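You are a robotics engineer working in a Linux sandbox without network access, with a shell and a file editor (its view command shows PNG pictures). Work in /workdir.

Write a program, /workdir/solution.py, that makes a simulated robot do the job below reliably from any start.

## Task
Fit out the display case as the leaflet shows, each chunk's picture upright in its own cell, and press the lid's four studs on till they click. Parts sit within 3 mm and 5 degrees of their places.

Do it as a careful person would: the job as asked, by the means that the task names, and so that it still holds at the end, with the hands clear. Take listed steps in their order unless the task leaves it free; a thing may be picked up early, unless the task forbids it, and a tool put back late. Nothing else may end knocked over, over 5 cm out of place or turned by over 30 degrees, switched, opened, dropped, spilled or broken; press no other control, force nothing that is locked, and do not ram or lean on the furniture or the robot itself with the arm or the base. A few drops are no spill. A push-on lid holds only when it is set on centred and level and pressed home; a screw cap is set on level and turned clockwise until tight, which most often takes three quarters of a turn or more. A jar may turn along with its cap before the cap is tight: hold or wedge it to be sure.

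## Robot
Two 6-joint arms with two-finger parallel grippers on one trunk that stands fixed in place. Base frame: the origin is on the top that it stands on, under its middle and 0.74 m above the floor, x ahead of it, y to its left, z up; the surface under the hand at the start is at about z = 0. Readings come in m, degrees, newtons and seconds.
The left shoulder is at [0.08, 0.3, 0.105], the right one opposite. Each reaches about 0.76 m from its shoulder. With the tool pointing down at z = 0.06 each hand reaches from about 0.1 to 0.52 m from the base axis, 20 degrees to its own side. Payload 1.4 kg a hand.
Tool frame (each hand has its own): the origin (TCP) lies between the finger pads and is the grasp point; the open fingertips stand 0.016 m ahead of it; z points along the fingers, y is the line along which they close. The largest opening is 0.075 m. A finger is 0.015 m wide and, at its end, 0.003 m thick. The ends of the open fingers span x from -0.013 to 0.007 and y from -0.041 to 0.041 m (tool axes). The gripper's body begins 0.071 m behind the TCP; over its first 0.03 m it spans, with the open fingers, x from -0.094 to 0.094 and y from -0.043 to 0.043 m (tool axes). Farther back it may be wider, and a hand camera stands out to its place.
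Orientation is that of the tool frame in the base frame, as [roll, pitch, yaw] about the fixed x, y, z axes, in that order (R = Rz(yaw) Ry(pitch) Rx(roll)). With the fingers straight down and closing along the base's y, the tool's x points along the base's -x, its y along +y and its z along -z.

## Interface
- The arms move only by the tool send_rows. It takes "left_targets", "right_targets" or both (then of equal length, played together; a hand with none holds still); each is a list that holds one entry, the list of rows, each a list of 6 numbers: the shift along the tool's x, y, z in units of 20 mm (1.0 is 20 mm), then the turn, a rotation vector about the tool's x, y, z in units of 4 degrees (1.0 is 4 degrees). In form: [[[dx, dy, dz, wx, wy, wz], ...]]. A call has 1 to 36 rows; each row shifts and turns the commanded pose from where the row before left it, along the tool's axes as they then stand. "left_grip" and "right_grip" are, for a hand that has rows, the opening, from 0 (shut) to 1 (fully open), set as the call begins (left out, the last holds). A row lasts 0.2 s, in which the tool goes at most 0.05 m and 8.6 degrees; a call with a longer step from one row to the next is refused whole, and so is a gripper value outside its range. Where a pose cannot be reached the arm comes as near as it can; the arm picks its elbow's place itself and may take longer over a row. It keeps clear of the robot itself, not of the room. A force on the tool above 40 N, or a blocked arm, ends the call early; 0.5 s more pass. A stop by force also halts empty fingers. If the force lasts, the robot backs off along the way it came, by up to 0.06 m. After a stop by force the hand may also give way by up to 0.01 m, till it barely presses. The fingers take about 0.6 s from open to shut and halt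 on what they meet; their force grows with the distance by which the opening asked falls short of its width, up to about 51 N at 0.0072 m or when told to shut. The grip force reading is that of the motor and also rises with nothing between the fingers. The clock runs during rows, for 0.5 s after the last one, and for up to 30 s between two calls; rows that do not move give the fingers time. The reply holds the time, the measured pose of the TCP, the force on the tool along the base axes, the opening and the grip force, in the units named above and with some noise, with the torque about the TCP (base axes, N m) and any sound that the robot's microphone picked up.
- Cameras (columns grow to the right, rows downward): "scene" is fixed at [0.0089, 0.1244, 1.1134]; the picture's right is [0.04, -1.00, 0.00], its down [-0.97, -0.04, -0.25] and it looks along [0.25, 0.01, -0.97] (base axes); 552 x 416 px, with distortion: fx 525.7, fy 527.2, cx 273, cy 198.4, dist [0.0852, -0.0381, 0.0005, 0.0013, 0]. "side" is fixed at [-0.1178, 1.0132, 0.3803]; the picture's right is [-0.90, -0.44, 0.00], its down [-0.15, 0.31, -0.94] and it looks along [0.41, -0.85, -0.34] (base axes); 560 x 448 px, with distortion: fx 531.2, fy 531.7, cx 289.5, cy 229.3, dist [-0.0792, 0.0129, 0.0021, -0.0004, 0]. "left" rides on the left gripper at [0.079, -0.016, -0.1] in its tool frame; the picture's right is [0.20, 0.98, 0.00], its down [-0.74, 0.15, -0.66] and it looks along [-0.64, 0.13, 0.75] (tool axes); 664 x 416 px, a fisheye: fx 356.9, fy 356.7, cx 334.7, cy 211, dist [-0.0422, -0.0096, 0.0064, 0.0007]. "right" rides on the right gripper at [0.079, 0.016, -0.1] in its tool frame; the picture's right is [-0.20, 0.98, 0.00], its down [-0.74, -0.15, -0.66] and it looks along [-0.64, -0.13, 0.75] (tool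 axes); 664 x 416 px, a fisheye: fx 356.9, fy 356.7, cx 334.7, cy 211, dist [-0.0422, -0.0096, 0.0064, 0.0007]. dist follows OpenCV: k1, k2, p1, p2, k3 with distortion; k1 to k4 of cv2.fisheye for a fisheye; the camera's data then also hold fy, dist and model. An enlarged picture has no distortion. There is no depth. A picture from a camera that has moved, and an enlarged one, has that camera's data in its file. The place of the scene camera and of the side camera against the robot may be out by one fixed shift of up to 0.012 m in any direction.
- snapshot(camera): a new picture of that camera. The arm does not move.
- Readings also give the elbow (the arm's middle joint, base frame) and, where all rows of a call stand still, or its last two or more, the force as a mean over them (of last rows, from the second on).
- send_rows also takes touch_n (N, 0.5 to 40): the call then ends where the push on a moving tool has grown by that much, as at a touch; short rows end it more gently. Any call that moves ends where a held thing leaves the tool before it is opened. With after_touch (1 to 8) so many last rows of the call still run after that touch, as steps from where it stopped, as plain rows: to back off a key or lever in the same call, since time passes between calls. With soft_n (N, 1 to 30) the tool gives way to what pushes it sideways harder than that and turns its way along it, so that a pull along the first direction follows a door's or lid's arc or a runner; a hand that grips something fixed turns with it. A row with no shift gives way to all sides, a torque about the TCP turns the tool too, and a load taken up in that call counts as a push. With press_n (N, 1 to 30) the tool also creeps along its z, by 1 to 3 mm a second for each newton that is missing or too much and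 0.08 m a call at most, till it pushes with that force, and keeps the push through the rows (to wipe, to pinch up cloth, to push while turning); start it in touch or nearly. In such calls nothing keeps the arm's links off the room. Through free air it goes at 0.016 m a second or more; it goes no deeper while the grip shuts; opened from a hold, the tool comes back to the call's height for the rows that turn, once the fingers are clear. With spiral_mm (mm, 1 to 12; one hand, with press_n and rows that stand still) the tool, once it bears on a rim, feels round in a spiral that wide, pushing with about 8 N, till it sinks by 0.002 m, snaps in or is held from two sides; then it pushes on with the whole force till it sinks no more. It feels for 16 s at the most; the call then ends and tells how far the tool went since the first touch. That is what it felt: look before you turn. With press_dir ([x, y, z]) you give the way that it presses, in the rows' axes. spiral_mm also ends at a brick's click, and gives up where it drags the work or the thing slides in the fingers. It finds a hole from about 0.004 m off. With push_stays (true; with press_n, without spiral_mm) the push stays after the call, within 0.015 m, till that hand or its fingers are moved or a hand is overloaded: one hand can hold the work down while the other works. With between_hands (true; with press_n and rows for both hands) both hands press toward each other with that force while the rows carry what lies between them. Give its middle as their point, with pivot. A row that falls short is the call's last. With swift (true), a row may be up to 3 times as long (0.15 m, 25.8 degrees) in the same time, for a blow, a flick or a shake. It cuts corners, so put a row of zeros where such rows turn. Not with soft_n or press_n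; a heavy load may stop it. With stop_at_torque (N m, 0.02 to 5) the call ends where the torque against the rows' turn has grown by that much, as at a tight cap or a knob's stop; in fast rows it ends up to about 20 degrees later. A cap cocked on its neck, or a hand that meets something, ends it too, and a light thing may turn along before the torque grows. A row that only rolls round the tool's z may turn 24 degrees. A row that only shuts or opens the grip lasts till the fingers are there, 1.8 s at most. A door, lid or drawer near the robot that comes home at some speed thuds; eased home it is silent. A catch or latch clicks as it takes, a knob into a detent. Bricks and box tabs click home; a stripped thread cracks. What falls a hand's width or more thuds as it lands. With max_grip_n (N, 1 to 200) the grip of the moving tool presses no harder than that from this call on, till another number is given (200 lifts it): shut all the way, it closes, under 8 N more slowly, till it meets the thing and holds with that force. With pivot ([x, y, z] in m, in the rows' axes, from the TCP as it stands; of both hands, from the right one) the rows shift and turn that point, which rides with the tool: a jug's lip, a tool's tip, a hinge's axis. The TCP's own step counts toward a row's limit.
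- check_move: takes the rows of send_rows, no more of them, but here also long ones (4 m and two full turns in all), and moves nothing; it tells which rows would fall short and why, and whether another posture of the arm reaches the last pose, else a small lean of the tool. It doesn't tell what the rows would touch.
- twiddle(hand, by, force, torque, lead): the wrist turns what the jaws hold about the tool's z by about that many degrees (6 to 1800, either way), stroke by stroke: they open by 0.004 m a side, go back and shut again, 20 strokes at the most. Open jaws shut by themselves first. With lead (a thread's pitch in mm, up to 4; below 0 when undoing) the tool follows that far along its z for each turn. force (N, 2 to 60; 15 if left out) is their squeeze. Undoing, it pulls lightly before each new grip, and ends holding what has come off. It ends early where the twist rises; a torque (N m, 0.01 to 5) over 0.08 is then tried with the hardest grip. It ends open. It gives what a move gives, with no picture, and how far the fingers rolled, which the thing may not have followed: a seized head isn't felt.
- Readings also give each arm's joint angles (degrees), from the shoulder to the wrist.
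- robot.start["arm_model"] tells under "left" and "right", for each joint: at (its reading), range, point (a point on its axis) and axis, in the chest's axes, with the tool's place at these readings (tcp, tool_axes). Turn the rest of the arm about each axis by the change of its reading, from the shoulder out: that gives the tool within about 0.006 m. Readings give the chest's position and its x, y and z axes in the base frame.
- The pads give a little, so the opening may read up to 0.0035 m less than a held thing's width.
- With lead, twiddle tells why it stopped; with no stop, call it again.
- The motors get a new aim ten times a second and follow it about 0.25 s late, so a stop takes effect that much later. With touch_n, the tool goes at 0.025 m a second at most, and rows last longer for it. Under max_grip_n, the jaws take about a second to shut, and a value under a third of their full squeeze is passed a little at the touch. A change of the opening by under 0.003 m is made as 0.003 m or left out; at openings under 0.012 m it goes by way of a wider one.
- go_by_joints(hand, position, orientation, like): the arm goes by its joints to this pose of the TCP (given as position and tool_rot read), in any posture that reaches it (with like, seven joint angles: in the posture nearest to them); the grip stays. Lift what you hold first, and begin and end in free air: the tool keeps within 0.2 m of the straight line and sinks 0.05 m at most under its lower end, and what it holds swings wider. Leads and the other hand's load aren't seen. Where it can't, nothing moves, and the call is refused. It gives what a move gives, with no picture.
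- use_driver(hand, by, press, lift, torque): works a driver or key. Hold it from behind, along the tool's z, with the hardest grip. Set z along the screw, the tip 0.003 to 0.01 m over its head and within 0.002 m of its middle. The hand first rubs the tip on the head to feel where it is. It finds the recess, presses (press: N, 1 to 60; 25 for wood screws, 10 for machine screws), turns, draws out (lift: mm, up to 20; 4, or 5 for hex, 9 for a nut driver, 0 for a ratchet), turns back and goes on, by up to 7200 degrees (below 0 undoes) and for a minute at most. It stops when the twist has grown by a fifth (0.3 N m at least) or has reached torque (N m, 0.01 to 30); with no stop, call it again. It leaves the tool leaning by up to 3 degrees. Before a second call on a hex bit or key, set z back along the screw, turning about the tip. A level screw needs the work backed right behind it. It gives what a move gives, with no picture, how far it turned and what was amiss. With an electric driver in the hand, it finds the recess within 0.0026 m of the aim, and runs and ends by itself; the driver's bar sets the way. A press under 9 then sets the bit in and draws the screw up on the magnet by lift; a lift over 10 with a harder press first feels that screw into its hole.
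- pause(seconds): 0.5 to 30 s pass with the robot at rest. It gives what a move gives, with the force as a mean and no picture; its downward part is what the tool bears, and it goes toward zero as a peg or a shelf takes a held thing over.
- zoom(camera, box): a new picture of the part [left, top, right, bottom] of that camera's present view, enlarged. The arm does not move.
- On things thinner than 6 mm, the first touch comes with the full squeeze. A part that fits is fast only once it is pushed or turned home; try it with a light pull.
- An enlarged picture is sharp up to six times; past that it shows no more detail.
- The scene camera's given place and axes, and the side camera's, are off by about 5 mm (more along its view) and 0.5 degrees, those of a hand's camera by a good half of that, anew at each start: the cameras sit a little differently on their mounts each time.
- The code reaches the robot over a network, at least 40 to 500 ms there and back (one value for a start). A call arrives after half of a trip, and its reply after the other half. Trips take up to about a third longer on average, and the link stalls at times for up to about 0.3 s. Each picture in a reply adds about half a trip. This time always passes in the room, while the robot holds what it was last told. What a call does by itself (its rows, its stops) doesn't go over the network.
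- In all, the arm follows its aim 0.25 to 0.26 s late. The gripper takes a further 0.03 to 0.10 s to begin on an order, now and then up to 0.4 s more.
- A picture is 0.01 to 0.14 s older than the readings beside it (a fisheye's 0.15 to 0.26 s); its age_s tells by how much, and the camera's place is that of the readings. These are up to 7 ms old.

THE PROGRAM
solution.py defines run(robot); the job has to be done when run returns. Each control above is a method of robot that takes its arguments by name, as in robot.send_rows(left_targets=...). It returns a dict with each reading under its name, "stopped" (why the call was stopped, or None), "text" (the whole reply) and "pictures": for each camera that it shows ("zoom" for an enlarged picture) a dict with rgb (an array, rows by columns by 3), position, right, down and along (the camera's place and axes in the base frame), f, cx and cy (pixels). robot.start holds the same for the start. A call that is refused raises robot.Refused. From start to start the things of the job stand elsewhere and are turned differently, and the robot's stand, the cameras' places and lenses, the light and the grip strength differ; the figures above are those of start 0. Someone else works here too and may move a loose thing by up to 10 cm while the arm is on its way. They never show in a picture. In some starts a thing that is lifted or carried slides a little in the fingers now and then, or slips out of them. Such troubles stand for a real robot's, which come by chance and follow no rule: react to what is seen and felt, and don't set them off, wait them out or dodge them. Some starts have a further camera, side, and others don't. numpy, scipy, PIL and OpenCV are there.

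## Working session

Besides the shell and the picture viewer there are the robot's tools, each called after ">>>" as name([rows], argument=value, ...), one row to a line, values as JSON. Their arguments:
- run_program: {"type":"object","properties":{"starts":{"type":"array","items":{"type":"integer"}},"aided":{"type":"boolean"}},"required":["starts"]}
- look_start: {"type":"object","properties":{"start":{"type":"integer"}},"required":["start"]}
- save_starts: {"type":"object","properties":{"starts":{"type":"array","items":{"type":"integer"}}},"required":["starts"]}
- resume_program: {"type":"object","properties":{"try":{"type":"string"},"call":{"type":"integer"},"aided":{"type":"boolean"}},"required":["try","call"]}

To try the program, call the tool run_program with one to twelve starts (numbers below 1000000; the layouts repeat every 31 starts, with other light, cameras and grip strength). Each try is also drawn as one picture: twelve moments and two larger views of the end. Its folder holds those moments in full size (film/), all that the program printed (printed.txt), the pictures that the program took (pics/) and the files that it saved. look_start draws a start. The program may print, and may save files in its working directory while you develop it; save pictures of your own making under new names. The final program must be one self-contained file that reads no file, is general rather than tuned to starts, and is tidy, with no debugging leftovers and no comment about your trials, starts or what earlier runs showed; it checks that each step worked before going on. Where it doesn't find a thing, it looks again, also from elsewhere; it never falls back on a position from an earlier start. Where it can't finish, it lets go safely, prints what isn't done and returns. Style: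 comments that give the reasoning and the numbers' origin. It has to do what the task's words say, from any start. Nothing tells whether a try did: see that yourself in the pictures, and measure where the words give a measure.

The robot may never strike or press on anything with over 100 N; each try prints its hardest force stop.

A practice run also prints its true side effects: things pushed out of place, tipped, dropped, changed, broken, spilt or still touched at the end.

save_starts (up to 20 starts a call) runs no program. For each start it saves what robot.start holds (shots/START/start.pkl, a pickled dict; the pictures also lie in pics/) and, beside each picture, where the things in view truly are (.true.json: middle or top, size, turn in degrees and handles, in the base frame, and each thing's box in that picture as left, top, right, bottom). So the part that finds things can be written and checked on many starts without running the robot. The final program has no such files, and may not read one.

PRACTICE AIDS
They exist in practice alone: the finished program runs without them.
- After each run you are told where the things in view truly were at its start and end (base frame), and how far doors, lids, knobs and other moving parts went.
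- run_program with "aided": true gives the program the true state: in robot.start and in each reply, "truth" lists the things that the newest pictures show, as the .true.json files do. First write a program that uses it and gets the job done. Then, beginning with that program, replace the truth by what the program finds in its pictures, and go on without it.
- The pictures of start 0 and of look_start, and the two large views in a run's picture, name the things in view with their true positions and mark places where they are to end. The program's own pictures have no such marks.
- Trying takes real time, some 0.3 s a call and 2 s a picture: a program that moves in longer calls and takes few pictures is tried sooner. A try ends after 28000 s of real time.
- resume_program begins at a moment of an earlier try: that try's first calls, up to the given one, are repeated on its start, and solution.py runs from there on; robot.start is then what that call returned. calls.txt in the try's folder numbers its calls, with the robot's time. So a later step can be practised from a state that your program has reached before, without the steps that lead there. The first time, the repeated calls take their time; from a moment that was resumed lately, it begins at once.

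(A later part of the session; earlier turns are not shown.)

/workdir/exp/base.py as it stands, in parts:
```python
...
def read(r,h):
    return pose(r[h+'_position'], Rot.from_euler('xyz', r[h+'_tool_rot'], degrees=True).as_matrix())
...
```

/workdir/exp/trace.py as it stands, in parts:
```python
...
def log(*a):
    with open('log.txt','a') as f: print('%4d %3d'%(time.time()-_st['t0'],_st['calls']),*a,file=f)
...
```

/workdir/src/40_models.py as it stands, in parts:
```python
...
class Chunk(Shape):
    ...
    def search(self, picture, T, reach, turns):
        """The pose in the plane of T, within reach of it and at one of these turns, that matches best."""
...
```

```bash
cd /workdir && python - <<'E'
import glob,re,numpy as np
H=[]
for f in sorted(glob.glob('runs/0[3-6]*/log.txt')):
    part=None;L=open(f).read().split('\n')
    for i,l in enumerate(L):
        m=re.search(r' plan (.*?) at',l)
        if m: part=m.group(1)
        m=re.search(r'after wiggle \[(.*)\]',l)
        if m and part and 'divider' in part:
            v=np.array(m.group(1).split(),float); H.append(v[2])
            if v[2]>3:
                nx=[re.search(r'F (\[.*?\])',x).group(1) for x in L[i+1:i+6] if ' send ' in x][:2]
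                pv=[re.search(r'F (\[.*?\])',x).group(1) for x in L[i-8:i] if ' send ' in x][-1:]
                print(f[5:-8],l.split()[1],part,v,pv,nx)
print(len(H),np.percentile(H,[1,10,50,90,95]))
E
```

```text
032_start18 65 short divider 1 [-0.18 -0.    3.91 -0.01  0.42 -0.16] ['[0.15, 0.26, 0.67]'] ['[1.67, -0.12, 11.18]', '[-0.7, 0.43, 3.34]']
032_start3 64 short divider 1 [ 0.29  0.5   3.99 -0.03  0.4  -0.13] ['[-0.77, 0.46, 3.45]'] ['[0.25, -0.33, 10.69]', '[-0.77, 0.45, 3.11]']
032_start4 85 short divider 1 [-6.600e-01 -1.400e+00  2.747e+01  2.000e-02 -3.300e-01 -4.400e-01] ['[0.04, 0.43, 3.5]'] ['[-0.71, 0.42, -0.13]', '[-0.06, -0.19, 6.32]']
033_start47 119 short divider 2 [ 1.15  0.22  5.52  0.09 -0.27 -0.28] ['[-0.42, 1.43, 3.61]'] ['[-0.23, -0.3, 9.83]', '[-1.59, 2.39, 4.61]']
033_start51 115 short divider 2 [-0.98  0.01  4.7  -0.04 -0.19 -0.05] ['[0.05, 0.4, 3.86]'] ['[0.12, -0.51, 12.09]', '[-0.42, 1.39, 4.77]']
033_start54 119 short divider 3 [ 0.73  0.31  3.41  0.31  0.53 -0.02] ['[0.17, -0.25, 0.75]'] ['[2.01, -0.09, 12.29]', '[-1.16, 0.88, 5.14]']
033_start55 90 short divider 2 [ 3.79  0.4  21.11  0.3  -9.01  0.16] ['[1.67, -1.75, 5.2]'] ['[1.25, -2.85, 0.04]', '[0.63, -1.79, 5.41]']
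033_start55 102 short divider 2 [-0.31  0.26  3.16  0.18  0.3   0.03] ['[-0.76, -1.19, 6.19]'] ['[-2.98, -0.17, 10.88]', '[-1.86, 1.02, 5.58]']
033_start6 63 short divider 1 [ 1.21  0.02 18.14 -0.22 -0.53 -0.12] ['[-1.34, -0.04, 4.34]'] ['[-0.68, 1.1, -0.52]', '[-0.67, -0.07, 3.18]']
034_start51 88 short divider 1 [-1.16 -0.24  3.1  -0.32 -0.67  0.06] ['[0.69, -0.9, 4.71]'] ['[-0.48, 0.28, 11.6]', '[-0.77, 1.09, 5.88]']
034_start63 42 long divider [ 2.7  -0.05  3.08 -0.71 -0.84  0.07] ['[0.12, -1.41, 3.06]'] ['[-0.15, -0.93, 11.03]', '[-1.74, 0.97, 5.37]']
034_start64 72 short divider 1 [-1.32  0.26  6.58  0.03  0.    0.01] ['[-2.91, -0.93, 4.09]'] ['[-1.7, -0.27, 10.24]', '[-1.97, -0.3, 5.51]']
034_start68 42 long divider [-3.16  0.39 18.07 -0.42  1.03  0.34] ['[-0.21, 0.47, 3.31]'] ['[-0.31, -0.12, 0.48]', '[0.07, 0.17, 2.14]']
034_start68 54 long divider [ 2.14  0.14 24.32 -0.45 -0.29  0.4 ] ['[0.01, 0.15, 4.61]'] ['[1.35, -0.84, 0.06]', '[0.18, 0.06, 3.9]']
034_start68 64 long divider [ 2.02 -0.45 26.62 -0.61 -0.32  0.13] ['[-0.1, -0.17, 3.21]'] ['[0.26, -0.31, -0.38]', '[0.62, -0.27, 5.23]']
034_start68 76 long divider [ 2.04 -0.61 26.91 -0.19 -0.47  0.17] ['[-0.67, 0.84, 3.31]'] ['[-0.24, 0.18, -0.56]', '[0.95, -0.51, 5.8]']
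034_start68 91 long divider [ 2.39 -0.14 27.61 -0.29 -0.87  0.43] ['[0.65, -0.42, 5.26]'] ['[1.24, -0.89, 0.58]', '[0.73, -0.43, 5.32]']
034_start68 103 long divider [ 3.03  0.88 27.66 -0.16 -0.67  0.35] ['[0.04, 0.18, 4.88]'] ['[1.18, -1.39, 0.7]', '[0.73, -0.82, 5.62]']
034_start68 113 long divider [ 3.12 -0.61 27.81 -0.15 -0.84  0.32] ['[0.04, 0.37, 2.53]'] ['[1.2, -0.87, 0.91]', '[0.49, -0.3, 5.28]']
034_start68 127 long divider [ 2.37 -1.14 28.01 -0.2  -0.87  0.11] ['[0.04, -0.28, 4.4]'] ['[1.3, -0.8, 0.7]', '[1.1, -0.65, 5.73]']
034_start69 41 long divider [-1.06  1.13 14.83  0.13  1.55 -0.02] ['[0.43, 0.04, 3.82]'] ['[-1.72, 0.22, -0.57]', '[-0.24, 0.66, 2.3]']
036_start64 96 short divider 2 [-1.14  0.29  3.93 -0.32  0.58  0.24] ['[-1.41, -0.14, 4.28]'] ['[-1.45, 0.0, 11.02]', '[-1.68, 0.04, 5.33]']
036_start71 47 long divider [ 6.27 -0.51 14.42 -0.15 -4.34 -0.28] ['[-0.08, 0.48, 3.5]'] ['[-1.41, 0.38, -0.99]', '[-0.09, -0.73, 2.49]']
037_start73 54 long divider [-4.62 -0.75 18.54  0.59  2.24  0.38] ['[-0.09, -0.86, 3.24]'] ['[-0.77, 0.99, -0.56]', '[0.03, 0.32, 2.53]']
037_start77 126 short divider 3 [0.83 0.4  3.44 0.1  0.27 0.06] ['[-0.58, -0.17, 4.32]'] ['[0.83, -0.26, 11.3]', '[-1.86, 0.73, 6.08]']
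037_start78 61 long divider [-3.87  0.68 15.84  0.41  2.11  0.05] ['[-0.35, -0.6, 4.31]'] ['[-0.87, 1.69, -0.75]', '[1.32, -0.81, 2.67]']
037_start80 44 long divider [ 2.56  0.54 14.86  0.23 -5.67  0.36] ['[-0.44, -0.55, 2.76]'] ['[1.48, -0.31, 0.33]', '[-0.35, 0.18, 4.09]']
037_start83 41 long divider [ 5.12 -1.1  17.03 -0.26 -4.05 -0.18] ['[0.17, 0.91, 2.81]'] ['[-1.15, 0.52, -1.04]', '[0.03, -0.69, 2.62]']
037_start83 55 long divider [ 5.05 -0.8  16.37  0.32 -3.85 -0.31] ['[0.17, 0.83, 2.87]'] ['[-1.39, 0.54, -0.93]', '[0.26, -0.98, 2.99]']
037_start84 103 short divider 1 [-0.05 -0.15  9.84  0.06 -0.23  0.06] ['[-0.62, -1.06, 4.57]'] ['[-0.34, -1.04, 0.19]', '[0.81, 0.06, 3.33]']
037_start84 113 short divider 1 [-0.33  0.03 10.58 -0.28 -0.5   0.15] ['[1.39, 1.21, 5.72]'] ['[-1.11, -1.1, 0.19]', '[0.81, 0.02, 3.67]']
037_start84 125 short divider 1 [-0.14  0.1  11.39 -0.07 -0.42  0.09] ['[0.03, -0.82, 4.98]'] ['[0.34, -0.56, 0.22]', '[0.55, 0.07, 3.77]']
037_start84 137 short divider 1 [-0.36 -0.16 11.58  0.18 -0.3   0.18] ['[1.77, 0.92, 4.62]'] ['[-0.45, -0.68, 0.34]', '[0.39, -0.22, 3.77]']
037_start85 93 short divider 2 [ 0.46 -0.24 17.15  0.14 -6.2  -0.03] ['[1.19, 0.52, 4.22]'] ['[0.7, -0.07, -0.41]', '[0.17, 0.15, 3.47]']
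037_start85 103 short divider 2 [-1.81  0.77 26.37 -0.    0.07  0.36] ['[-0.41, -0.01, 4.67]'] ['[1.36, -0.14, -0.03]', '[0.35, -0.02, 5.28]']
037_start85 143 short divider 3 [ 0.43  0.66 16.13  0.56  0.72 -0.14] ['[0.67, -0.01, 3.55]'] ['[-1.35, 1.03, -0.41]', '[0.3, -0.03, 4.63]']
037_start85 155 short divider 3 [ 0.22  0.52 15.24  0.52  0.52  0.02] ['[1.32, 0.22, 3.79]'] ['[-1.62, 0.92, -0.46]', '[0.16, 0.05, 4.11]']
037_start86 92 short divider 2 [ 1.83 -2.19 27.57 -0.9  -0.03  0.09] ['[-1.39, 1.34, 2.85]'] ['[1.47, -2.89, 1.17]', '[-1.08, -0.73, 5.72]']
039_start76 65 short divider 1 [ 0.7   0.57  3.81 -0.04  0.27 -0.21] ['[0.29, 0.37, 3.8]'] ['[-0.02, -0.61, 10.8]', '[-0.12, -0.13, 5.75]']
039_start76 88 short divider 2 [-1.45 -0.42 12.16 -0.35 -0.32 -0.16] ['[0.5, -0.11, 4.17]'] ['[1.25, -0.99, -5.17]', '[0.87, -0.29, -2.31]']
039_start87 80 short divider 1 [ 0.54  0.01  3.71 -0.08 -0.1   0.06] ['[-0.79, 0.49, 4.34]'] ['[0.61, -0.45, 10.42]', '[-1.08, 0.24, 5.1]']
039_start89 68 short divider 1 [ 6.800e-01 -1.680e+00  2.881e+01 -4.700e-01 -5.200e-01  1.000e-02] ['[0.52, 0.36, 4.94]'] ['[-1.35, 1.06, -0.28]', '[-0.14, 0.15, 5.77]']
039_start91 42 long divider [ 1.38  0.14 13.54 -0.18  1.33  0.44] ['[-0.5, 3.5, 3.3]'] ['[1.36, 0.02, 0.31]', '[0.29, 0.03, 0.48]']
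039_start91 54 long divider [ 2.35  0.14 14.63 -0.45  1.4   0.25] ['[0.03, 0.81, 4.38]'] ['[0.39, -0.15, 0.29]', '[0.32, 0.09, 0.8]']
039_start92 43 long divider [-4.67 -0.36 14.9   0.45  2.43 -0.05] ['[0.85, -0.93, 2.64]'] ['[-0.06, -0.39, -0.27]', '[-0.04, 0.07, 3.51]']
039_start96 80 short divider 1 [ 0.95  0.49  4.68  0.   -0.07 -0.17] ['[-0.29, 0.05, 3.84]'] ['[1.01, -0.51, 10.63]', '[-0.75, 0.74, 4.92]']
039_start97 53 long divider [ 3.07 -1.45 27.85 -0.5   0.03 -0.3 ] ['[1.13, 0.4, 5.55]'] ['[1.79, -1.28, -0.23]', '[1.89, -1.23, 6.02]']
043_start100 62 short divider 1 [ 0.38  0.37  3.78  0.17  0.37 -0.13] ['[-1.01, 0.2, 3.36]'] ['[0.93, -0.2, 11.67]', '[-0.77, 0.44, 5.17]']
043_start93 86 long divider [ 2.45 -1.41 16.7   0.33 -2.28 -0.79] ['[0.83, 0.06, 6.04]'] ['[0.51, 0.13, -0.22]', '[0.82, 0.06, 2.64]']
043_start93 102 long divider [ 9.600e-01 -2.220e+00  2.241e+01  2.700e-01  2.000e-02  1.100e-01] ['[-0.73, 0.82, 4.07]'] ['[-2.08, 1.65, -1.07]', '[1.12, 0.12, 4.62]']
043_start93 114 long divider [-2.62  0.4  23.95  0.49  0.64 -0.08] ['[-0.09, 0.14, 3.99]'] ['[-1.52, 1.0, -0.42]', '[0.74, 0.11, 5.4]']
043_start93 126 long divider [-3.38  0.32 23.99  0.41  0.47 -0.07] ['[-0.16, 0.23, 5.39]'] ['[-1.54, 0.89, -0.59]', '[0.99, -0.02, 4.91]']
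043_start93 141 long divider [-2.48  0.22 23.74  0.6   0.57  0.11] ['[0.03, 0.26, 5.74]'] ['[-0.9, 0.61, -0.02]', '[0.99, 0.13, 5.08]']
043_start93 153 long divider [-3.94  2.05 24.69  0.98  0.9   0.19] ['[0.8, 0.04, 5.79]'] ['[0.16, 0.26, 0.08]', '[1.4, -0.42, 5.44]']
043_start93 163 long divider [-1.71  0.9  25.1   0.67  0.57  0.16] ['[1.94, -0.43, 6.71]'] ['[-1.55, 0.82, -0.26]', '[0.43, 0.47, 5.32]']
043_start93 173 long divider [-3.09  1.64 25.55  0.81  0.78 -0.32] ['[1.18, -0.13, 5.87]'] ['[-0.68, 0.72, -0.09]', '[0.89, 0.03, 5.55]']
043_start93 226 short divider 1 [-0.43  0.24  9.4   0.08 -0.14 -0.12] ['[-0.23, 0.85, 3.49]'] ['[2.1, -0.91, 0.09]', '[0.47, 0.13, 3.46]']
052_start103 85 short divider 2 [-0.27 -0.14 10.93  0.09  0.12 -0.04] ['[0.25, 0.05, 0.4]'] ['[-0.35, 0.34, -0.22]', '[0.06, -0.09, 2.13]']
052_start103 95 short divider 2 [-2.13  1.62 27.36  0.33  0.91 -0.05] ['[0.61, -0.02, 4.28]'] ['[-1.03, 0.5, 0.46]', '[0.2, 0.4, 5.99]']
052_start104 62 long divider [-4.   -0.83 14.61  0.22  3.    0.15] ['[0.47, -1.34, 2.27]'] ['[0.49, -0.67, -0.13]', '[-0.08, 0.33, 2.11]']
052_start104 72 long divider [-1.79 -0.28  3.04  0.21  0.43  0.14] ['[0.31, -0.03, 0.41]'] ['[-0.23, -0.42, 12.04]', '[-1.4, 2.0, 2.2]']
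052_start109 106 short divider 2 [-0.29 -0.19  4.34 -0.04 -0.38 -0.16] ['[0.0, 0.45, 4.1]'] ['[0.12, -0.51, 11.27]', '[-0.6, 1.3, 1.0]']
052_start111 51 long divider [-0.07 -0.06 13.43  0.02  2.5   0.2 ] ['[-0.97, 2.72, 3.05]'] ['[0.29, 0.01, -0.82]', '[0.29, -1.12, 2.24]']
052_start93 106 short divider 1 [-0.89  1.46 28.25 -0.11  0.73 -0.16] ['[-0.36, 0.28, 4.33]'] ['[1.57, -0.48, 0.73]', '[0.75, -0.22, 5.97]']
052_start97 53 long divider [ 3.01 -2.7  28.16 -0.77 -0.09 -0.12] ['[1.54, 0.11, 4.29]'] ['[1.67, -1.47, -0.04]', '[0.82, -1.03, 6.19]']
052_start97 130 short divider 3 [-0.79 -1.62 27.96 -0.33 -0.67  0.08] ['[1.08, -0.13, 5.61]'] ['[-1.33, 0.67, 0.02]', '[-0.26, 0.28, 5.99]']
053_start112 66 short divider 1 [-0.43  0.24 10.   -0.1  -0.17 -0.11] ['[-1.07, 0.64, 3.56]'] ['[1.39, -0.39, 0.08]', '[0.34, 0.04, 3.29]']
053_start112 76 short divider 1 [-0.17 -2.34 25.62 -0.49 -0.39  0.23] ['[0.12, 0.19, 3.89]'] ['[1.23, -0.21, -0.15]', '[0.47, 0.05, 4.7]']
053_start114 82 short divider 2 [-0.09  0.05 13.88 -0.05  0.44 -0.15] ['[1.93, -0.16, 4.81]'] ['[-1.41, 0.42, -0.32]', '[0.23, 0.11, 3.23]']
053_start115 44 long divider [-0.92  0.21 14.1   0.31 -1.94  0.26] ['[-0.3, 1.24, 5.14]'] ['[-1.61, 3.19, -1.17]', '[0.89, -1.66, 1.83]']
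053_start115 58 long divider [-2.43  0.11 14.99  0.1  -1.62  0.23] ['[-1.0, 2.45, 3.02]'] ['[1.02, -3.08, 0.59]', '[1.36, -0.76, -0.16]']
053_start116 133 short divider 3 [-0.84 -0.29  3.34 -0.08 -0.17  0.15] ['[1.55, -0.62, 4.16]'] ['[4.07, -0.38, 11.8]', '[-0.4, 0.9, 0.6]']
053_start120 41 long divider [-1.93 -0.11  4.03 -0.35 -0.29  0.04] ['[2.26, -0.05, 3.57]'] ['[3.12, 0.05, 10.28]', '[-1.1, 1.0, -1.0]']
053_start120 84 short divider 2 [ 0.53 -0.07 18.44 -0.05  0.26 -0.15] ['[-0.49, 1.28, 3.96]'] ['[-0.2, -0.21, 0.49]', '[-0.33, 0.49, 5.73]']
053_start121 53 long divider [-4.19 -0.89 13.94  0.05  3.1   0.14] ['[-0.09, -0.41, 3.23]'] ['[-0.84, 0.33, -0.89]', '[-0.35, 0.07, 2.55]']
053_start121 108 short divider 2 [ 1.14  0.27  3.15 -0.16  0.3  -0.21] ['[-0.19, 0.02, 4.47]'] ['[2.06, -0.23, 11.83]', '[0.1, -0.9, 2.1]']
053_start97 121 short divider 3 [ 0.12  0.56 17.44  0.42 -0.06 -0.02] ['[0.28, -0.2, 0.82]'] ['[-1.01, 0.15, -0.49]', '[-0.17, 0.46, 3.87]']
057_start117 96 short divider 2 [ 3.97  0.33  7.42  0.39 -8.41 -0.3 ] ['[-0.31, -1.26, 6.15]'] ['[-0.17, -1.56, 11.51]', '[-1.97, 3.91, 2.56]']
057_start120 41 long divider [-1.3  -0.23  3.57 -0.18  0.19 -0.06] ['[-0.42, 0.29, 0.54]'] ['[0.94, 0.13, 12.14]', '[-1.29, 0.63, 3.76]']
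057_start120 65 short divider 1 [-0.41 -0.26  3.76 -0.1   0.05 -0.17] ['[0.2, 0.57, 4.94]'] ['[-0.6, 0.92, 10.38]', '[1.37, -1.83, 9.79]']
057_start122 52 long divider [ 1.1  -0.19 13.86 -0.11  1.73  0.42] ['[0.14, 2.67, 5.99]'] ['[1.7, -0.16, 0.31]', '[0.17, 0.08, 0.46]']
057_start122 112 short divider 2 [ 0.23 -0.19  3.17 -0.06  0.36 -0.02] ['[-0.04, -0.19, 3.41]'] ['[0.3, -0.02, 10.97]', '[-1.66, 0.31, 2.98]']
057_start124 107 short divider 2 [-0.8  -0.35  6.89 -0.25  0.34 -0.21] ['[-0.08, -0.32, 0.41]'] ['[-0.01, -0.47, 9.66]', '[-1.68, 0.7, 4.36]']
057_start125 59 long divider [-3.81  0.82 14.94 -0.47  2.29  0.22] ['[0.56, -0.26, 3.4]'] ['[-0.65, 0.48, -0.2]', '[0.2, -0.48, 2.26]']
062_start117 74 short divider 1 [-0.58  2.48 28.7   0.49 -0.49  0.12] ['[1.37, -0.48, 5.68]'] ['[1.33, -2.33, 2.34]', '[0.17, -1.2, 5.76]']
062_start117 115 short divider 2 [ 3.64  0.17  6.32  0.55 -7.35 -0.16] ['[0.45, -0.45, 6.4]'] ['[-0.45, -0.75, 11.63]', '[1.09, -2.7, 6.48]']
062_start120 39 long divider [-1.46 -0.12  4.41 -0.08  1.06  0.  ] ['[-0.74, -0.53, 3.64]'] ['[0.41, -0.32, 10.54]', '[-0.18, -0.36, 2.36]']
062_start122 126 short divider 2 [ 0.16  0.09 14.24  0.04  0.53 -0.1 ] ['[2.7, -0.21, 6.61]'] ['[-1.59, 0.13, -0.29]', '[0.29, 0.22, 3.58]']
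062_start129 41 long divider [ 2.28 -0.04  4.47  0.07 -1.17  0.18] ['[0.43, 1.76, 3.4]'] ['[-0.27, 1.33, 10.64]', '[-1.27, 0.33, 0.34]']
062_start129 90 short divider 2 [ 0.21 -0.27  3.83 -0.24  0.38 -0.01] ['[0.44, -0.1, 0.98]'] ['[2.68, -0.32, 11.24]', '[-1.54, 0.21, 2.59]']
062_start130 45 long divider [ 1.75 -0.2   3.81 -0.21 -0.11  0.02] ['[0.37, -1.37, 2.15]'] ['[0.33, -1.59, 10.05]', '[0.35, 0.39, 3.04]']
062_start130 68 short divider 1 [ 0.68  0.04  3.73 -0.14  0.12  0.09] ['[-0.54, -0.33, 3.37]'] ['[0.95, -0.13, 10.96]', '[-2.1, 1.7, 4.68]']
062_start131 46 long divider [-2.240e+00  6.500e-01  1.803e+01  4.400e-01  6.900e-01  1.000e-02] ['[-1.27, -0.09, 3.85]'] ['[-1.05, 0.17, -0.25]', '[-0.1, 0.62, 2.95]']
062_start131 133 short divider 3 [-0.02  0.47  3.22 -0.15  0.26 -0.2 ] ['[0.31, -0.68, 4.51]'] ['[0.69, -0.05, 10.44]', '[-1.36, 1.17, 3.86]']
062_start135 41 long divider [-4.98 -1.11 17.3   0.35  2.51  0.26] ['[0.06, -0.31, 2.99]'] ['[-0.09, 0.11, 0.35]', '[0.08, 0.43, 2.46]']
062_start135 80 short divider 1 [-0.16 -0.21  4.28 -0.31 -0.   -0.01] ['[-0.84, -0.35, 4.26]'] ['[0.39, -0.31, 11.05]', '[0.07, 0.26, 2.45]']
062_start135 105 short divider 2 [ 0.64 -1.87 27.53 -0.43 -0.77  0.15] ['[1.79, -0.68, 4.19]'] ['[-0.52, -0.17, 0.09]', '[0.4, -0.15, 5.85]']
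062_start97 77 short divider 1 [ 0.07 -0.    6.38  0.15 -0.14 -0.  ] ['[0.24, -0.12, 0.81]'] ['[0.15, -0.82, 9.64]', '[0.24, 0.16, 2.09]']
062_start97 126 short divider 3 [ 4.700e-01  8.000e-02  1.614e+01  1.000e-01  1.000e-02 -6.000e-02] ['[0.24, -0.61, 0.8]'] ['[-1.61, 0.86, -0.72]', '[0.24, 0.22, 3.69]']
064_start138 43 long divider [ 2.76 -0.94 16.52  0.65 -3.25 -0.4 ] ['[1.0, 0.43, 3.23]'] ['[1.09, -0.26, 0.13]', '[-0.49, -0.09, 2.87]']
064_start138 75 short divider 1 [ 0.45  0.19  5.48  0.01 -0.1  -0.2 ] ['[0.27, 0.59, 4.83]'] ['[-0.13, 1.16, 8.91]', '[-1.5, 0.6, 1.5]']
064_start140 176 short divider 3 [-1.63 -0.65  4.97 -0.07 -0.46  0.04] ['[0.98, -0.44, 3.91]'] ['[0.33, -1.94, 11.04]', '[-0.4, 1.0, 1.6]']
064_start143 63 short divider 1 [ 0.15  0.31  4.    0.18  0.55 -0.05] ['[0.08, 0.08, 4.56]'] ['[0.38, -0.15, 10.86]', '[0.0, 0.8, 1.0]']
064_start145 42 long divider [-3.56  0.28 16.14  0.24  1.77  0.03] ['[-0.07, -0.18, 4.52]'] ['[-1.37, -0.32, -0.27]', '[0.01, 0.56, 2.22]']
064_start145 94 short divider 2 [-1.000e-02 -2.300e-01  1.458e+01 -1.100e-01  6.900e-01  1.000e-01] ['[2.76, 0.08, 5.0]'] ['[-0.55, 0.2, 0.11]', '[-0.03, 0.24, 3.2]']
065_start150 109 short divider 3 [-0.51 -0.1   8.08 -0.07  0.11 -0.18] ['[-0.01, -0.23, 0.86]'] ['[1.97, -0.6, 0.2]', '[0.72, 0.54, 2.87]']
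065_start155 42 long divider [-5.88  0.9  15.37  0.39  2.74  0.1 ] ['[-1.18, 0.27, 4.3]'] ['[-1.47, 1.16, -0.53]', '[0.85, 0.18, 3.46]']
065_start155 74 short divider 1 [-2.01  2.1  28.6   0.2   0.75 -0.03] ['[-0.21, -0.23, 5.64]'] ['[2.04, -0.94, 1.52]', '[0.57, -0.11, 5.51]']
065_start155 106 short divider 2 [-1.01  0.54 27.67 -0.46  0.42  0.15] ['[-0.42, -0.93, 5.1]'] ['[2.87, -1.25, 2.84]', '[1.67, -0.28, 5.71]']
065_start156 65 short divider 1 [ 0.36  0.31 14.53  0.4   0.26 -0.09] ['[0.36, 0.21, 3.78]'] ['[-0.45, 0.51, -0.63]', '[0.53, 0.13, 3.88]']
065_start156 77 short divider 1 [ 0.22  0.41 14.34  0.26  0.51 -0.09] ['[1.28, 0.56, 5.04]'] ['[-1.37, 0.83, -0.76]', '[-0.1, 0.3, 4.13]']
065_start157 80 short divider 1 [-1.49  0.3   6.94 -0.18  0.63  0.14] ['[-1.52, -0.14, 5.32]'] ['[-1.66, -0.12, 10.01]', '[-2.4, -1.3, 2.8]']
065_start157 124 short divider 3 [ 0.21  0.09  8.95  0.03 -0.03  0.06] ['[-0.09, 0.39, 3.87]'] ['[1.09, 1.42, -5.19]', '[0.13, 0.38, -4.61]']
683 [-0.5136  0.08    0.94   10.86   17.426 ]
```

```bash
cd /workdir && sed -n 232,270p src/90_job.py; python - <<'E'
import glob,re,numpy as np,collections
np.set_printoptions(precision=2,suppress=True,linewidth=170)
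H=collections.defaultdict(list)
for f in sorted(glob.glob('runs/0[5-6]*/log.txt')):
    part=None
    for l in open(f):
        m=re.search(r' plan (.*?) at',l)
        if m: part=re.sub(r' \d|^\w+ (?=chunk)','',m.group(1))
        m=re.search(r'send . \d+ \{\} \[([^\]]*)\] F \[([^\]]*)\] gap (\S+)',l)
        if m and part:
            z=float(m.group(1).split()[2]); F=float(m.group(2).split(',')[2]); g=float(m.group(3))
            if z>72 and (('div' in part and .003<g<.008) or (part=='lid' and .017<g<.024)): H[part].append((F,f[5:-8],l.split()[1]))
for k,v in H.items():
    v.sort(); print(k,len(v),np.percentile([x[0] for x in v],[0.2,1,5,50,95,99]),v[:12])
E
```

```text
        self.travel(arm, joints_for(arm.side, over(part.T @ grip, rise)), opening)
        self.sight_part(arm, part)
        # A second look with the fingertips just above the part leaves only a short way to go blind.
        T = part.T @ grip
        clear = carry(lie.T, part.shape.corners)[:, 2].max() + 8 * MM - ((lie.T @ grip)[2, 3] - 0.016)
        near = shifted(T, min(rise, clear) * UP + max(clear - rise, 0) * T[:3, 2] / T[2, 2])
        arm.move(near)
        self.sight_part(arm, part)
        if part in self.studs:
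            self.track(part, self.close_up(arm.side, carry(part.T, STUD.corners)))
        T = part.T @ grip
        arm.move(shifted(T, min(rise, clear) * UP), T, step=0.008)
        held = self.close_on(arm, part, lie, grip)
        arm.withdraw(rise)
        if not held:
            part.known = False
            raise Setback(f"the fingers missed the {part.name}")

    def close_on(self, arm, part, lie, grip):
        """Shut the fingers on a part. If they do not meet it, they open again."""
        T, opening = part.T @ grip, arm.gap
        if arm.bearing < BEARS and length(apart(arm.T, T)[:3]) > 1.2 * MM:
            arm.move(T)
        for _ in range(4):
            if arm.bearing > BEARS:     # the fingertips have come down on the mat
                arm.move(shifted(arm.T, 1.5 * MM * UP))
        trace("at grasp", apart(arm.T, T) / U_)
        arm.grip(0)
        part.handled = True
        if not lie.width[0] - 2 * MM < arm.gap < lie.width[1] + 2 * MM:
            arm.grip(opening)
            self.belief.loosen(part, in_own_axes(part.T, spread([5 * MM, 5 * MM, 0], [0, 0, 0.1])))
            return False
        part.ride_on(arm)
        arm.load, part.lie, part.shape, part.fitted = part, lie, lie.shape, False
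        part.settle_in(inverse(grip))
        return True

    def sight_part(self, arm, part):
long divider 183 [-1.59 -1.49 -1.34 -0.82  0.35  0.61] [(-1.64, '057_start115', '35'), (-1.5, '064_start145', '37'), (-1.49, '065_start156', '32'), (-1.47, '064_start146', '44'), (-1.44, '064_start143', '33'), (-1.43, '064_start140', '38'), (-1.41, '052_start93', '73'), (-1.38, '065_start158', '31'), (-1.35, '062_start117', '36'), (-1.34, '057_start120', '31'), (-1.34, '062_start135', '31'), (-1.34, '065_start154', '50')]
short divider 549 [-6.3  -1.43 -1.23 -0.66  0.51  0.74] [(-6.8, '065_start157', '136'), (-6.33, '065_start157', '132'), (-6.02, '065_start157', '133'), (-5.19, '065_start157', '125'), (-1.45, '053_start97', '68'), (-1.45, '062_start134', '110'), (-1.41, '057_start124', '97'), (-1.4, '064_start146', '123'), (-1.33, '052_start104', '84'), (-1.33, '057_start97', '118'), (-1.33, '064_start117', '80'), (-1.31, '052_start99', '55')]
lid 1211 [-4.56 -3.91 -3.67 -2.7  -1.6   2.43] [(-7.58, '053_start120', '648'), (-6.54, '053_start120', '651'), (-4.6, '065_start156', '453'), (-4.5, '053_start118', '433'), (-4.4, '052_start111', '380'), (-4.2, '063_start137', '139'), (-4.1, '062_start134', '361'), (-4.0, '057_start128', '462'), (-4.0, '062_start134', '365'), (-4.0, '063_start140', '105'), (-3.99, '057_start97', '466'), (-3.98, '062_start136', '404')]
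```

```bash
cd /workdir && for r in "150 268 300" "158 140 182" "154 398 412"; do set -- $r; echo "== $1"; awk -v a=$2 -v b=$3 '$2>=a && $2<=b' runs/065_start$1/log.txt | grep -v 'fit#\|in hand' | sed 's/  */ /g' | cut -c1-190 | head -52; done
```

```text
== 150
 634 268 send l 14 {} [403.8 174.4 27.4] F [-0.2, 0.7, -0.8] gap 0.0329 
 635 269 line up [ 0.7 -0.15 2.61 0.13 0.01 -0.07] 0.7205703486854592
 637 270 send l 7 {'press_n': 2} [403.2 175.3 25.2] F [0.39, 0.02, 2.21] gap 0.0329 
 639 271 down [-0.29 0.56 0.08 0.18 0.07 -0.05]
 640 272 send l 5 {'left_grip': 0.52} [402.9 174.5 25. ] F [-0.05, -0.12, 0.57] gap 0.0392 
 641 273 send l 10 {} [403.7 169.8 100.2] F [-0.55, -0.1, -0.6] gap 0.0392 
 642 274 LEFT pink chunk [-0.4 0.6 0. 0. 0. -0. ] max 0.6 TRUE [-0.5 0.8 10.5] yaw 0 tilt 0
 643 274 plan green chunk at [ 0.17 -0.25 0. ] taking 1.90 direct 2.38 right tilt 15 None
 645 275 send l 18 {} [299. 348.1 166. ] F [0.09, -0.21, 0.88] gap 0.0392 
 647 276 send r 23 {'right_grip': 0.69} [ 184.4 -274.4 101.7] F [-0.29, 0.4, -0.58] gap 0.0522 
 649 278 send r 8 {} [ 176.3 -258.5 46.4] F [0.32, -0.67, 0.25] gap 0.0522 
 651 280 send r 7 {} [ 176.4 -258.5 45.9] F [0.1, 0.0, 1.2] gap 0.0522 right hand out of reach, approached as far as the arm can: row 2 (row 2: the arm would meet the robot's body; short by 
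 651 280 SETBACK#2 the right arm was held up @ install place fetch take_up take move follow
 652 281 send r 9 {} [ 178.9 -266.4 104.1] F [-0.59, 0.79, -0.78] gap 0.0522 
 652 281 plan green chunk at [ 0.17 -0.25 0. ] taking 1.34 direct 5.47 right tilt 10 [ 0.18 -0.14]
 656 282 send r 30 {'right_grip': 0.69} [ 173.7 -263.5 103.9] F [0.21, -0.02, 0.24] gap 0.0522 
 658 284 send r 8 {} [ 168.2 -255.8 58. ] F [-0.3, -0.2, 1.4] gap 0.0522 right hand out of reach, approached as far as the arm can: row 5 (row 5: the arm would meet the robot's body; short b
 659 286 send r 8 {} [ 168.6 -255.6 55.8] F [-0.4, -0.8, 0.4] gap 0.0522 right hand out of reach, approached as far as the arm can: row 2 (row 2: the arm would meet the robot's body; short b
 659 286 SETBACK#3 the right arm was held up @ install place fetch take_up take move follow
 660 287 send r 8 {} [ 171.1 -258.9 102.1] F [-0.52, 0.68, -1.07] gap 0.0522 
 661 287 plan green chunk at [ 0.17 -0.25 0. ] taking 4.88 direct 5.55 right tilt 20 None
 661 287 refused right [ 14.08 -32.67 150.46 64.9 -19.83 -97.88]
 662 287 plan green chunk at [ 0.17 -0.25 0. ] taking 1.98 direct 8.20 right tilt 5 [ 0.18 -0.14]
 662 287 refused right [ 10.93 -33.57 151.49 61.17 4.92 79.4 ]
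 663 287 plan green chunk at [ 0.17 -0.25 0. ] taking 2.07 direct 8.20 right tilt 20 [ 0.18 -0.14]
 663 287 refused right [ 62.87 -13.8 148.12 59.22 14.87 -46.84]
 666 287 plan green chunk at [ 0.17 -0.25 0. ] taking 3.90 direct 8.20 right tilt 15 [ 0.18 -0.14]
 667 288 send r 4 {'right_grip': 0.69} [ 174. -271.2 101.3] F [-0.87, 0.02, -1.02] gap 0.0522 
 669 290 send r 8 {} [ 168. -258.2 53. ] F [0.3, -1.0, 1.3] gap 0.0522 right hand out of reach, approached as far as the arm can: row 5 (row 5: the arm would meet the robot's body; short by 
 670 292 send r 8 {} [ 167.7 -258.5 50.8] F [0.1, 0.0, 0.2] gap 0.0522 right hand out of reach, approached as far as the arm can: row 2 (row 2: the arm would meet the robot's body; short by 
 670 292 SETBACK#4 the right arm was held up @ install place fetch take_up take move follow
 671 293 send r 8 {} [ 171. -262.1 102.2] F [-0.43, 1.25, -0.45] gap 0.0522 
 672 293 plan green chunk at [ 0.17 -0.25 0. ] taking 0.53 direct 0.53 right tilt 0 None
 674 294 send r 12 {'right_grip': 0.61} [ 168.4 -250.3 105.6] F [0.3, -0.26, 0.37] gap 0.0451 
 676 296 send r 8 {} [ 168.3 -250.8 43.6] F [-0.15, 0.07, 0.39] gap 0.0451 
 678 298 send r 7 {} [ 169. -250.5 16.8] F [0.49, -0.51, 0.61] gap 0.0451 
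 678 298 at grasp [-0.22 0.26 -0.49 0.12 0.1 -0.12]
 679 299 send r 5 {'right_grip': 0.0} [ 168.9 -251. 16.3] F [-0.88, -0.08, 5.83] gap 0.0355 
 682 300 send r 11 {} [ 170.4 -250.5 103. ] F [-0.45, 0.04, -0.61] gap 0.0355 
== 158
 419 140 line up [-0.42 -1.93 1.55 -0.35 0.12 0. ] 1.9298937777780176
 424 141 send r 14 {} [227.8 141.8 39.1] F [0.3, -0.3, -0.2] gap 0.0333 
 424 142 line up [-1.79 -1.64 0.94 -0.68 0.56 0.03] 1.7976645497803783
 428 143 send r 14 {} [227.4 143.5 41.4] F [0.1, -0.5, -1.3] gap 0.0333 
 429 144 line up [-0.42 0.2 3.28 0.12 0.22 -0.04] 0.4315144122338521
 432 145 send r 7 {'press_n': 2} [226.9 144.1 37. ] F [-0.36, -0.4, 0.95] gap 0.0333 
 433 146 down [ 0.28 1.41 -0.09 0.43 0.05 0.01]
 437 147 send r 14 {} [227.8 142.8 37.6] F [-1.3, -0.3, 0.8] gap 0.0333 
 439 148 line up [-0.59 1.76 0.39 0.35 0.03 0.22] 1.8260224553990136
 443 149 send r 14 {} [228.9 141.4 39.1] F [-0.7, -0.5, -0.7] gap 0.0333 
 444 150 line up [-1.03 -0.23 1.86 -0.08 0.25 -0.16] 1.0772546336026283
 449 151 send r 14 {} [230.3 142.2 39.9] F [0.1, -0.5, 1.2] gap 0.0333 
 450 152 line up [ 0.62 -0.89 2.76 -0.21 -0.14 -0.2 ] 0.9541387209831588
 453 153 send r 7 {'press_n': 2} [230.5 142. 39.5] F [0.05, 0.39, 2.86] gap 0.0333 
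 454 154 down [ 0.71 -3.06 0.53 -0.66 -0.07 -0.19]
 458 155 send r 14 {} [226.6 143.1 40.3] F [0.1, 0.2, 1.3] gap 0.0333 
 459 156 line up [-0.61 -1.83 1.41 -0.51 0.26 0.13] 1.8674801674983637
 462 157 send r 14 {} [225.8 143.6 40.2] F [-0.3, -0.1, 0.1] gap 0.0333 
 463 158 line up [-0.77 -0.14 1.45 0.04 0.14 -0.17] 0.8142891450447914
 466 159 send r 7 {'press_n': 2} [224.2 144.1 36.1] F [-0.01, 0.18, 1.58] gap 0.0333 
 467 160 down [-1.52 3.92 -0.43 0.97 0.18 -0.12]
 467 160 SETBACK#1 the red chunk did not come down on its place @ install place set_in
 470 161 send r 10 {} [228. 138.7 109.9] F [-0.83, -0.88, -1.03] gap 0.0333 
 471 162 send r 4 {} [231.6 137.7 115.8] F [-1.13, -1.48, -0.88] gap 0.0333 
 474 164 send r 6 {} [228.8 141. 73.6] F [0.06, -0.2, 0.22] gap 0.0333 
 477 166 send r 6 {} [227.2 142.2 41.8] F [0.04, -0.27, 0.67] gap 0.0333 
 481 167 send r 14 {} [227.8 143.5 38.2] F [-0.3, 0.4, 1.1] gap 0.0333 
 483 168 line up [ 0.33 0.87 1.21 0.21 0.07 -0.12] 0.9104189483942794
 487 169 send r 14 {} [227.9 141.4 40. ] F [0.2, 0.8, 0.4] gap 0.0333 
 488 170 line up [-1.07 -0.84 3.42 -0.29 0.14 -0.06] 1.0867047494564213
 492 171 send r 14 {} [227.9 142.8 38.4] F [-0.9, -0.2, 0.0] gap 0.0333 
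 493 172 line up [-0.03 0.41 1.69 0.14 0.06 0.07] 0.43062412334667066
 496 173 send r 7 {'press_n': 2} [227.9 142.9 37.7] F [0.15, 0.99, 2.42] gap 0.0333 
 497 174 down [0. 0.67 0.2 0.21 0.04 0.05]
 499 175 send r 5 {'right_grip': 0.52} [227.6 144.4 37.4] F [0.09, 1.14, 2.45] gap 0.0393 
 501 176 send r 10 {} [230. 139.7 110.2] F [-0.21, 0.03, -1.04] gap 0.0393 
 502 177 LEFT red chunk [ 0.2 2.4 0. -0. 0. 0.2] max 2.4 TRUE [ 0.5 1.6 10.5] yaw 0 tilt 0
 502 177 SETBACK#2 the red chunk does not sit in its place @ install place check_seated
 502 177 plan red chunk at [0.24 0.13 0.01] taking 0.50 direct 0.75 left tilt 0 None
 504 178 send r 19 {} [ 311.6 -332.8 179.8] F [0.34, 0.0, 1.18] gap 0.0393 
 506 179 send l 15 {'left_grip': 0.53} [232.9 132.4 104.6] F [-0.88, 0.86, -0.72] gap 0.0403 
 508 181 send l 7 {} [228.8 134.3 50.6] F [-0.34, -0.32, 0.6] gap 0.0403 
== 154
 864 398 send l 30 {'left_grip': 0.43} [483.7 256. 107.5] F [-2.24, 0.41, -0.77] gap 0.0321 
 866 400 send l 8 {} [490.7 272.1 45. ] F [0.19, -0.47, 0.4] gap 0.0321 
 869 403 send l 6 {} [493.1 275.1 23.1] F [0.2, 0.16, 0.76] gap 0.0321 
 869 403 at grasp [ 0.37 0.25 0.3 -0.05 -0.29 0.06]
 870 404 send l 5 {'left_grip': 0.0} [493.1 275.2 22.9] F [0.77, -0.12, 1.7] gap 0.0147 
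 871 405 send l 11 {} [485.1 260.3 83.1] F [-0.8, 0.1, -1.5] gap 0.0 stopped in row 7 (left hand): the held thing left the tool; the commanded pose is now the measured one stopped in row 7 (
 871 405 SETBACK#1 the left arm was held up @ install place fetch take_up take withdraw move follow
 872 406 send l 7 {} [483.2 257.2 128.2] F [-2.7, 0.56, -1.14] gap 0.0 
 874 407 send l 14 {} [307.1 337.6 171.7] F [-0.1, -0.16, 0.4] gap 0.0 
```

```bash
cd /workdir && awk '$2>=636 && $2<=660' runs/053_start120/log.txt | grep -v 'fit#\|in hand' | sed 's/  */ /g' | cut -c1-190 | head -40; grep -n "def travel" -A32 src/70_room.py; grep -n "def may_go" -A12 src/70_room.py
```

```text
1619 636 send l 7 {} [312.1 119.5 52.5] F [0.77, -0.01, 8.21] gap 0.04 head pan, tilt: [7.4, 58.8]
1621 637 send l 4 {} [311.7 118.3 52.6] F [-0.7, 1.56, 7.21] gap 0.04 head pan, tilt: [7.4, 58.8]
1621 637 at grasp [-0.34 -1.12 0.39 -0.24 -0.06 0.05]
1624 638 send l 5 {'left_grip': 0.0} [310. 118.3 52.5] F [0.11, 0.92, 5.73] gap 0.0 head pan, tilt: [7.4, 58.8]
1628 639 send l 5 {'left_grip': 0.53} [310.8 118. 53.3] F [-0.01, 0.15, 0.94] gap 0.04 head pan, tilt: [7.4, 58.8]
1630 640 send l 8 {} [309.3 116.6 103.5] F [0.17, 0.02, -0.78] gap 0.04 head pan, tilt: [7.4, 58.8]
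1630 640 SETBACK#6 the fingers missed the lid @ install place fetch take
1630 640 plan lid at [0.31 0.12 0.03] taking 0.14 direct 0.23 left tilt 3 None
1633 641 send l 16 {'left_grip': 0.53} [311.8 116.9 109.1] F [-1.35, 1.64, -0.7] gap 0.04 head pan, tilt: [7.4, 58.8]
1634 642 surprise 5.481330409911909
1634 642 surprise 5.096013258590653
1634 642 surprise 4.0980560211947115
1635 643 send l 6 {} [309.5 112.9 72.6] F [0.18, 0.26, 0.63] gap 0.04 head pan, tilt: [7.4, 58.8]
1638 645 send l 7 {} [308.3 113. 48.9] F [0.41, 0.01, 5.15] gap 0.04 head pan, tilt: [7.4, 58.8]
1641 646 send l 4 {} [308.4 113.2 47.9] F [-0.31, 0.35, 5.06] gap 0.04 head pan, tilt: [7.4, 58.8]
1641 646 at grasp [ 1.24 -1.18 -0.33 -0.43 -0.01 -0.08]
1645 646 JOLT {dis: [-3,1,0,-12],red: [-3,35,0,-17],yel: [2,10,0,-13],blu: [4,-6,0,-13],pin: [9,-21,0,-17],gre: [-19,28,0,-17],bla: [-11,8,0,-12],ora: [-9,-7,0,-13],pur: [-5,-16,0,-11]}
1645 647 send l 5 {'left_grip': 0.0} [307.3 112.8 49.6] F [-0.76, 1.11, 9.29] gap 0.0202 head pan, tilt: [7.4, 58.8]
1650 647 JOLT {dis: [9,-10,41,-1],red: [10,-8,40,-1],yel: [10,-9,40,-1],blu: [10,-10,40,-1],pin: [10,-10,40,-1],gre: [9,-8,41,0],bla: [9,-9,41,0],ora: [9,-10,41,-1],pur: [9,-10,41,-1]}
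1650 648 send l 8 {} [315.9 106.3 93.5] F [-0.37, 0.41, -7.58] gap 0.0202 head pan, tilt: [7.4, 58.8]
1652 649 SETBACK#7 the lid cannot be fitted as it is held @ install place bring
1653 650 SETBACK#8 the lid cannot be fitted as it is held @ install place bring
1665 650 JOLT {dis: [-164,440,12,-6],red: [-159,451,29,-6],yel: [-161,443,20,-6],blu: [-162,437,11,-6],pin: [-164,429,2,-6],gre: [-166,452,25,-7],bla: [-168,444,15,-6],ora: [-169,437,6,-6],p
1665 651 send l 17 {} [153.8 547. 109.9] F [1.21, 1.38, -6.54] gap 0.0199 head pan, tilt: [7.4, 58.8]
1673 652 JOLT {dis: [-14,26,-31,42],red: [-32,-60,-59,45],yel: [-30,-4,-47,41],blu: [-39,44,-37,42],pin: [-53,105,-32,48],gre: [18,-46,-38,45],bla: [13,7,-26,42],ora: [1,56,-17,43],pur: [-14
1673 653 send l 13 {} [133.4 581.1 79.6] F [-1.6, 0.4, 0.6] gap 0.0 stopped in row 9 (left hand): the held thing left the tool; the commanded pose is now the measured one head pan, tilt: [7.
1673 653 SETBACK#9 the left arm was held up @ set_aside put_down move follow
1676 654 send l 7 {} [138.4 576.3 120.3] F [-0.34, -0.12, -0.81] gap 0.0 head pan, tilt: [7.4, 58.8]
1679 655 send l 22 {} [252.3 461.5 167.1] F [-0.02, 0.25, 0.75] gap 0.0 head pan, tilt: [7.4, 58.8]
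411:    def travel(self, arm, goal, gap=None):
412-        self.make_way(arm, goal)
413-        arm.follow(self.route(arm, goal, max(arm.gap, gap or 0)), gap=gap)
414-
415-    def park(self, arm, keep_in_view=None, clear_of=()):
416-        """Fold an arm away, swung to where it hides the fewest of these points from the scene camera."""
417-        outward = np.sign(BASES[arm.side][1])
418-        postures = np.array([np.r_[swing * outward * DEG, FOLDED] for swing in (10, 0, -15, 25, 40, -35, 70, 100, 130)])
419-        room = self.clearance(arm, postures, arm.gap, beside=[*self.other(arm).solids(), *clear_of])
420-        postures = postures[room >= min(0.03, room.max())]
421-        if keep_in_view is not None:
422-            postures = sorted(postures, key=lambda q: self.hidden("scene", keep_in_view, arm.solids(q)).sum())
423-        for posture in postures:
424-            if np.abs(arm.joints - posture).max() < 0.1:
425-                return
426-            with contextlib.suppress(Setback):
427-                return arm.follow(self.route(arm, posture, arm.gap))
428-        raise Setback(f"no room to fold the {arm.side} arm")
429-
430-    def look_from_elsewhere(self, points, facing=None):
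431-        """Bring a hand's camera to where it sees most of these points (of faces with these normals).
432-        Gives its picture and which points it shows; no picture if none can be seen."""
433-        views = []
434-        for arm in self.arms:       # the other arm will make way only if its hand is empty
435-            postures = LOOKOUTS[self.clearance(arm, LOOKOUTS, arm.gap, beside=None if self.other(arm).load else []) > 0.025]
436-            lens, hand = self.lenses[arm.side], [(hand_shape(WIDEST), inverse(arm.camera.local))]
437-            pixels = lens.grid(8)       # to show whole, a small part must lie some 24 pixels clear of the fingers
438-            free = np.isinf(cast(hand, lens.rays(pixels.reshape(-1, 2)))[0]).reshape(pixels.shape[:2])
439-            free = cv2.erode(np.uint8(free), np.ones((7, 7))).T
440-            for q, T in zip(postures, tool_pose(arm.side, postures) @ arm.camera.local):
441-                X, toward = carry(inverse(T), points), unit(T[:3, 3] - points)
442-                uv, distance = lens.project(X), np.linalg.norm(X, axis=1)
443-                square = (toward * (UP if facing is None else facing)).sum(1)
404:    def may_go(self, arm, *poses):
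405-        try:
406-            self.make_way(arm, joints_for(arm.side, poses[0]))
407-        except Setback:
408-            return False
409-        return arm.allows(*poses)
410-
411-    def travel(self, arm, goal, gap=None):
412-        self.make_way(arm, goal)
413-        arm.follow(self.route(arm, goal, max(arm.gap, gap or 0)), gap=gap)
414-
415-    def park(self, arm, keep_in_view=None, clear_of=()):
416-        """Fold an arm away, swung to where it hides the fewest of these points from the scene camera."""
```

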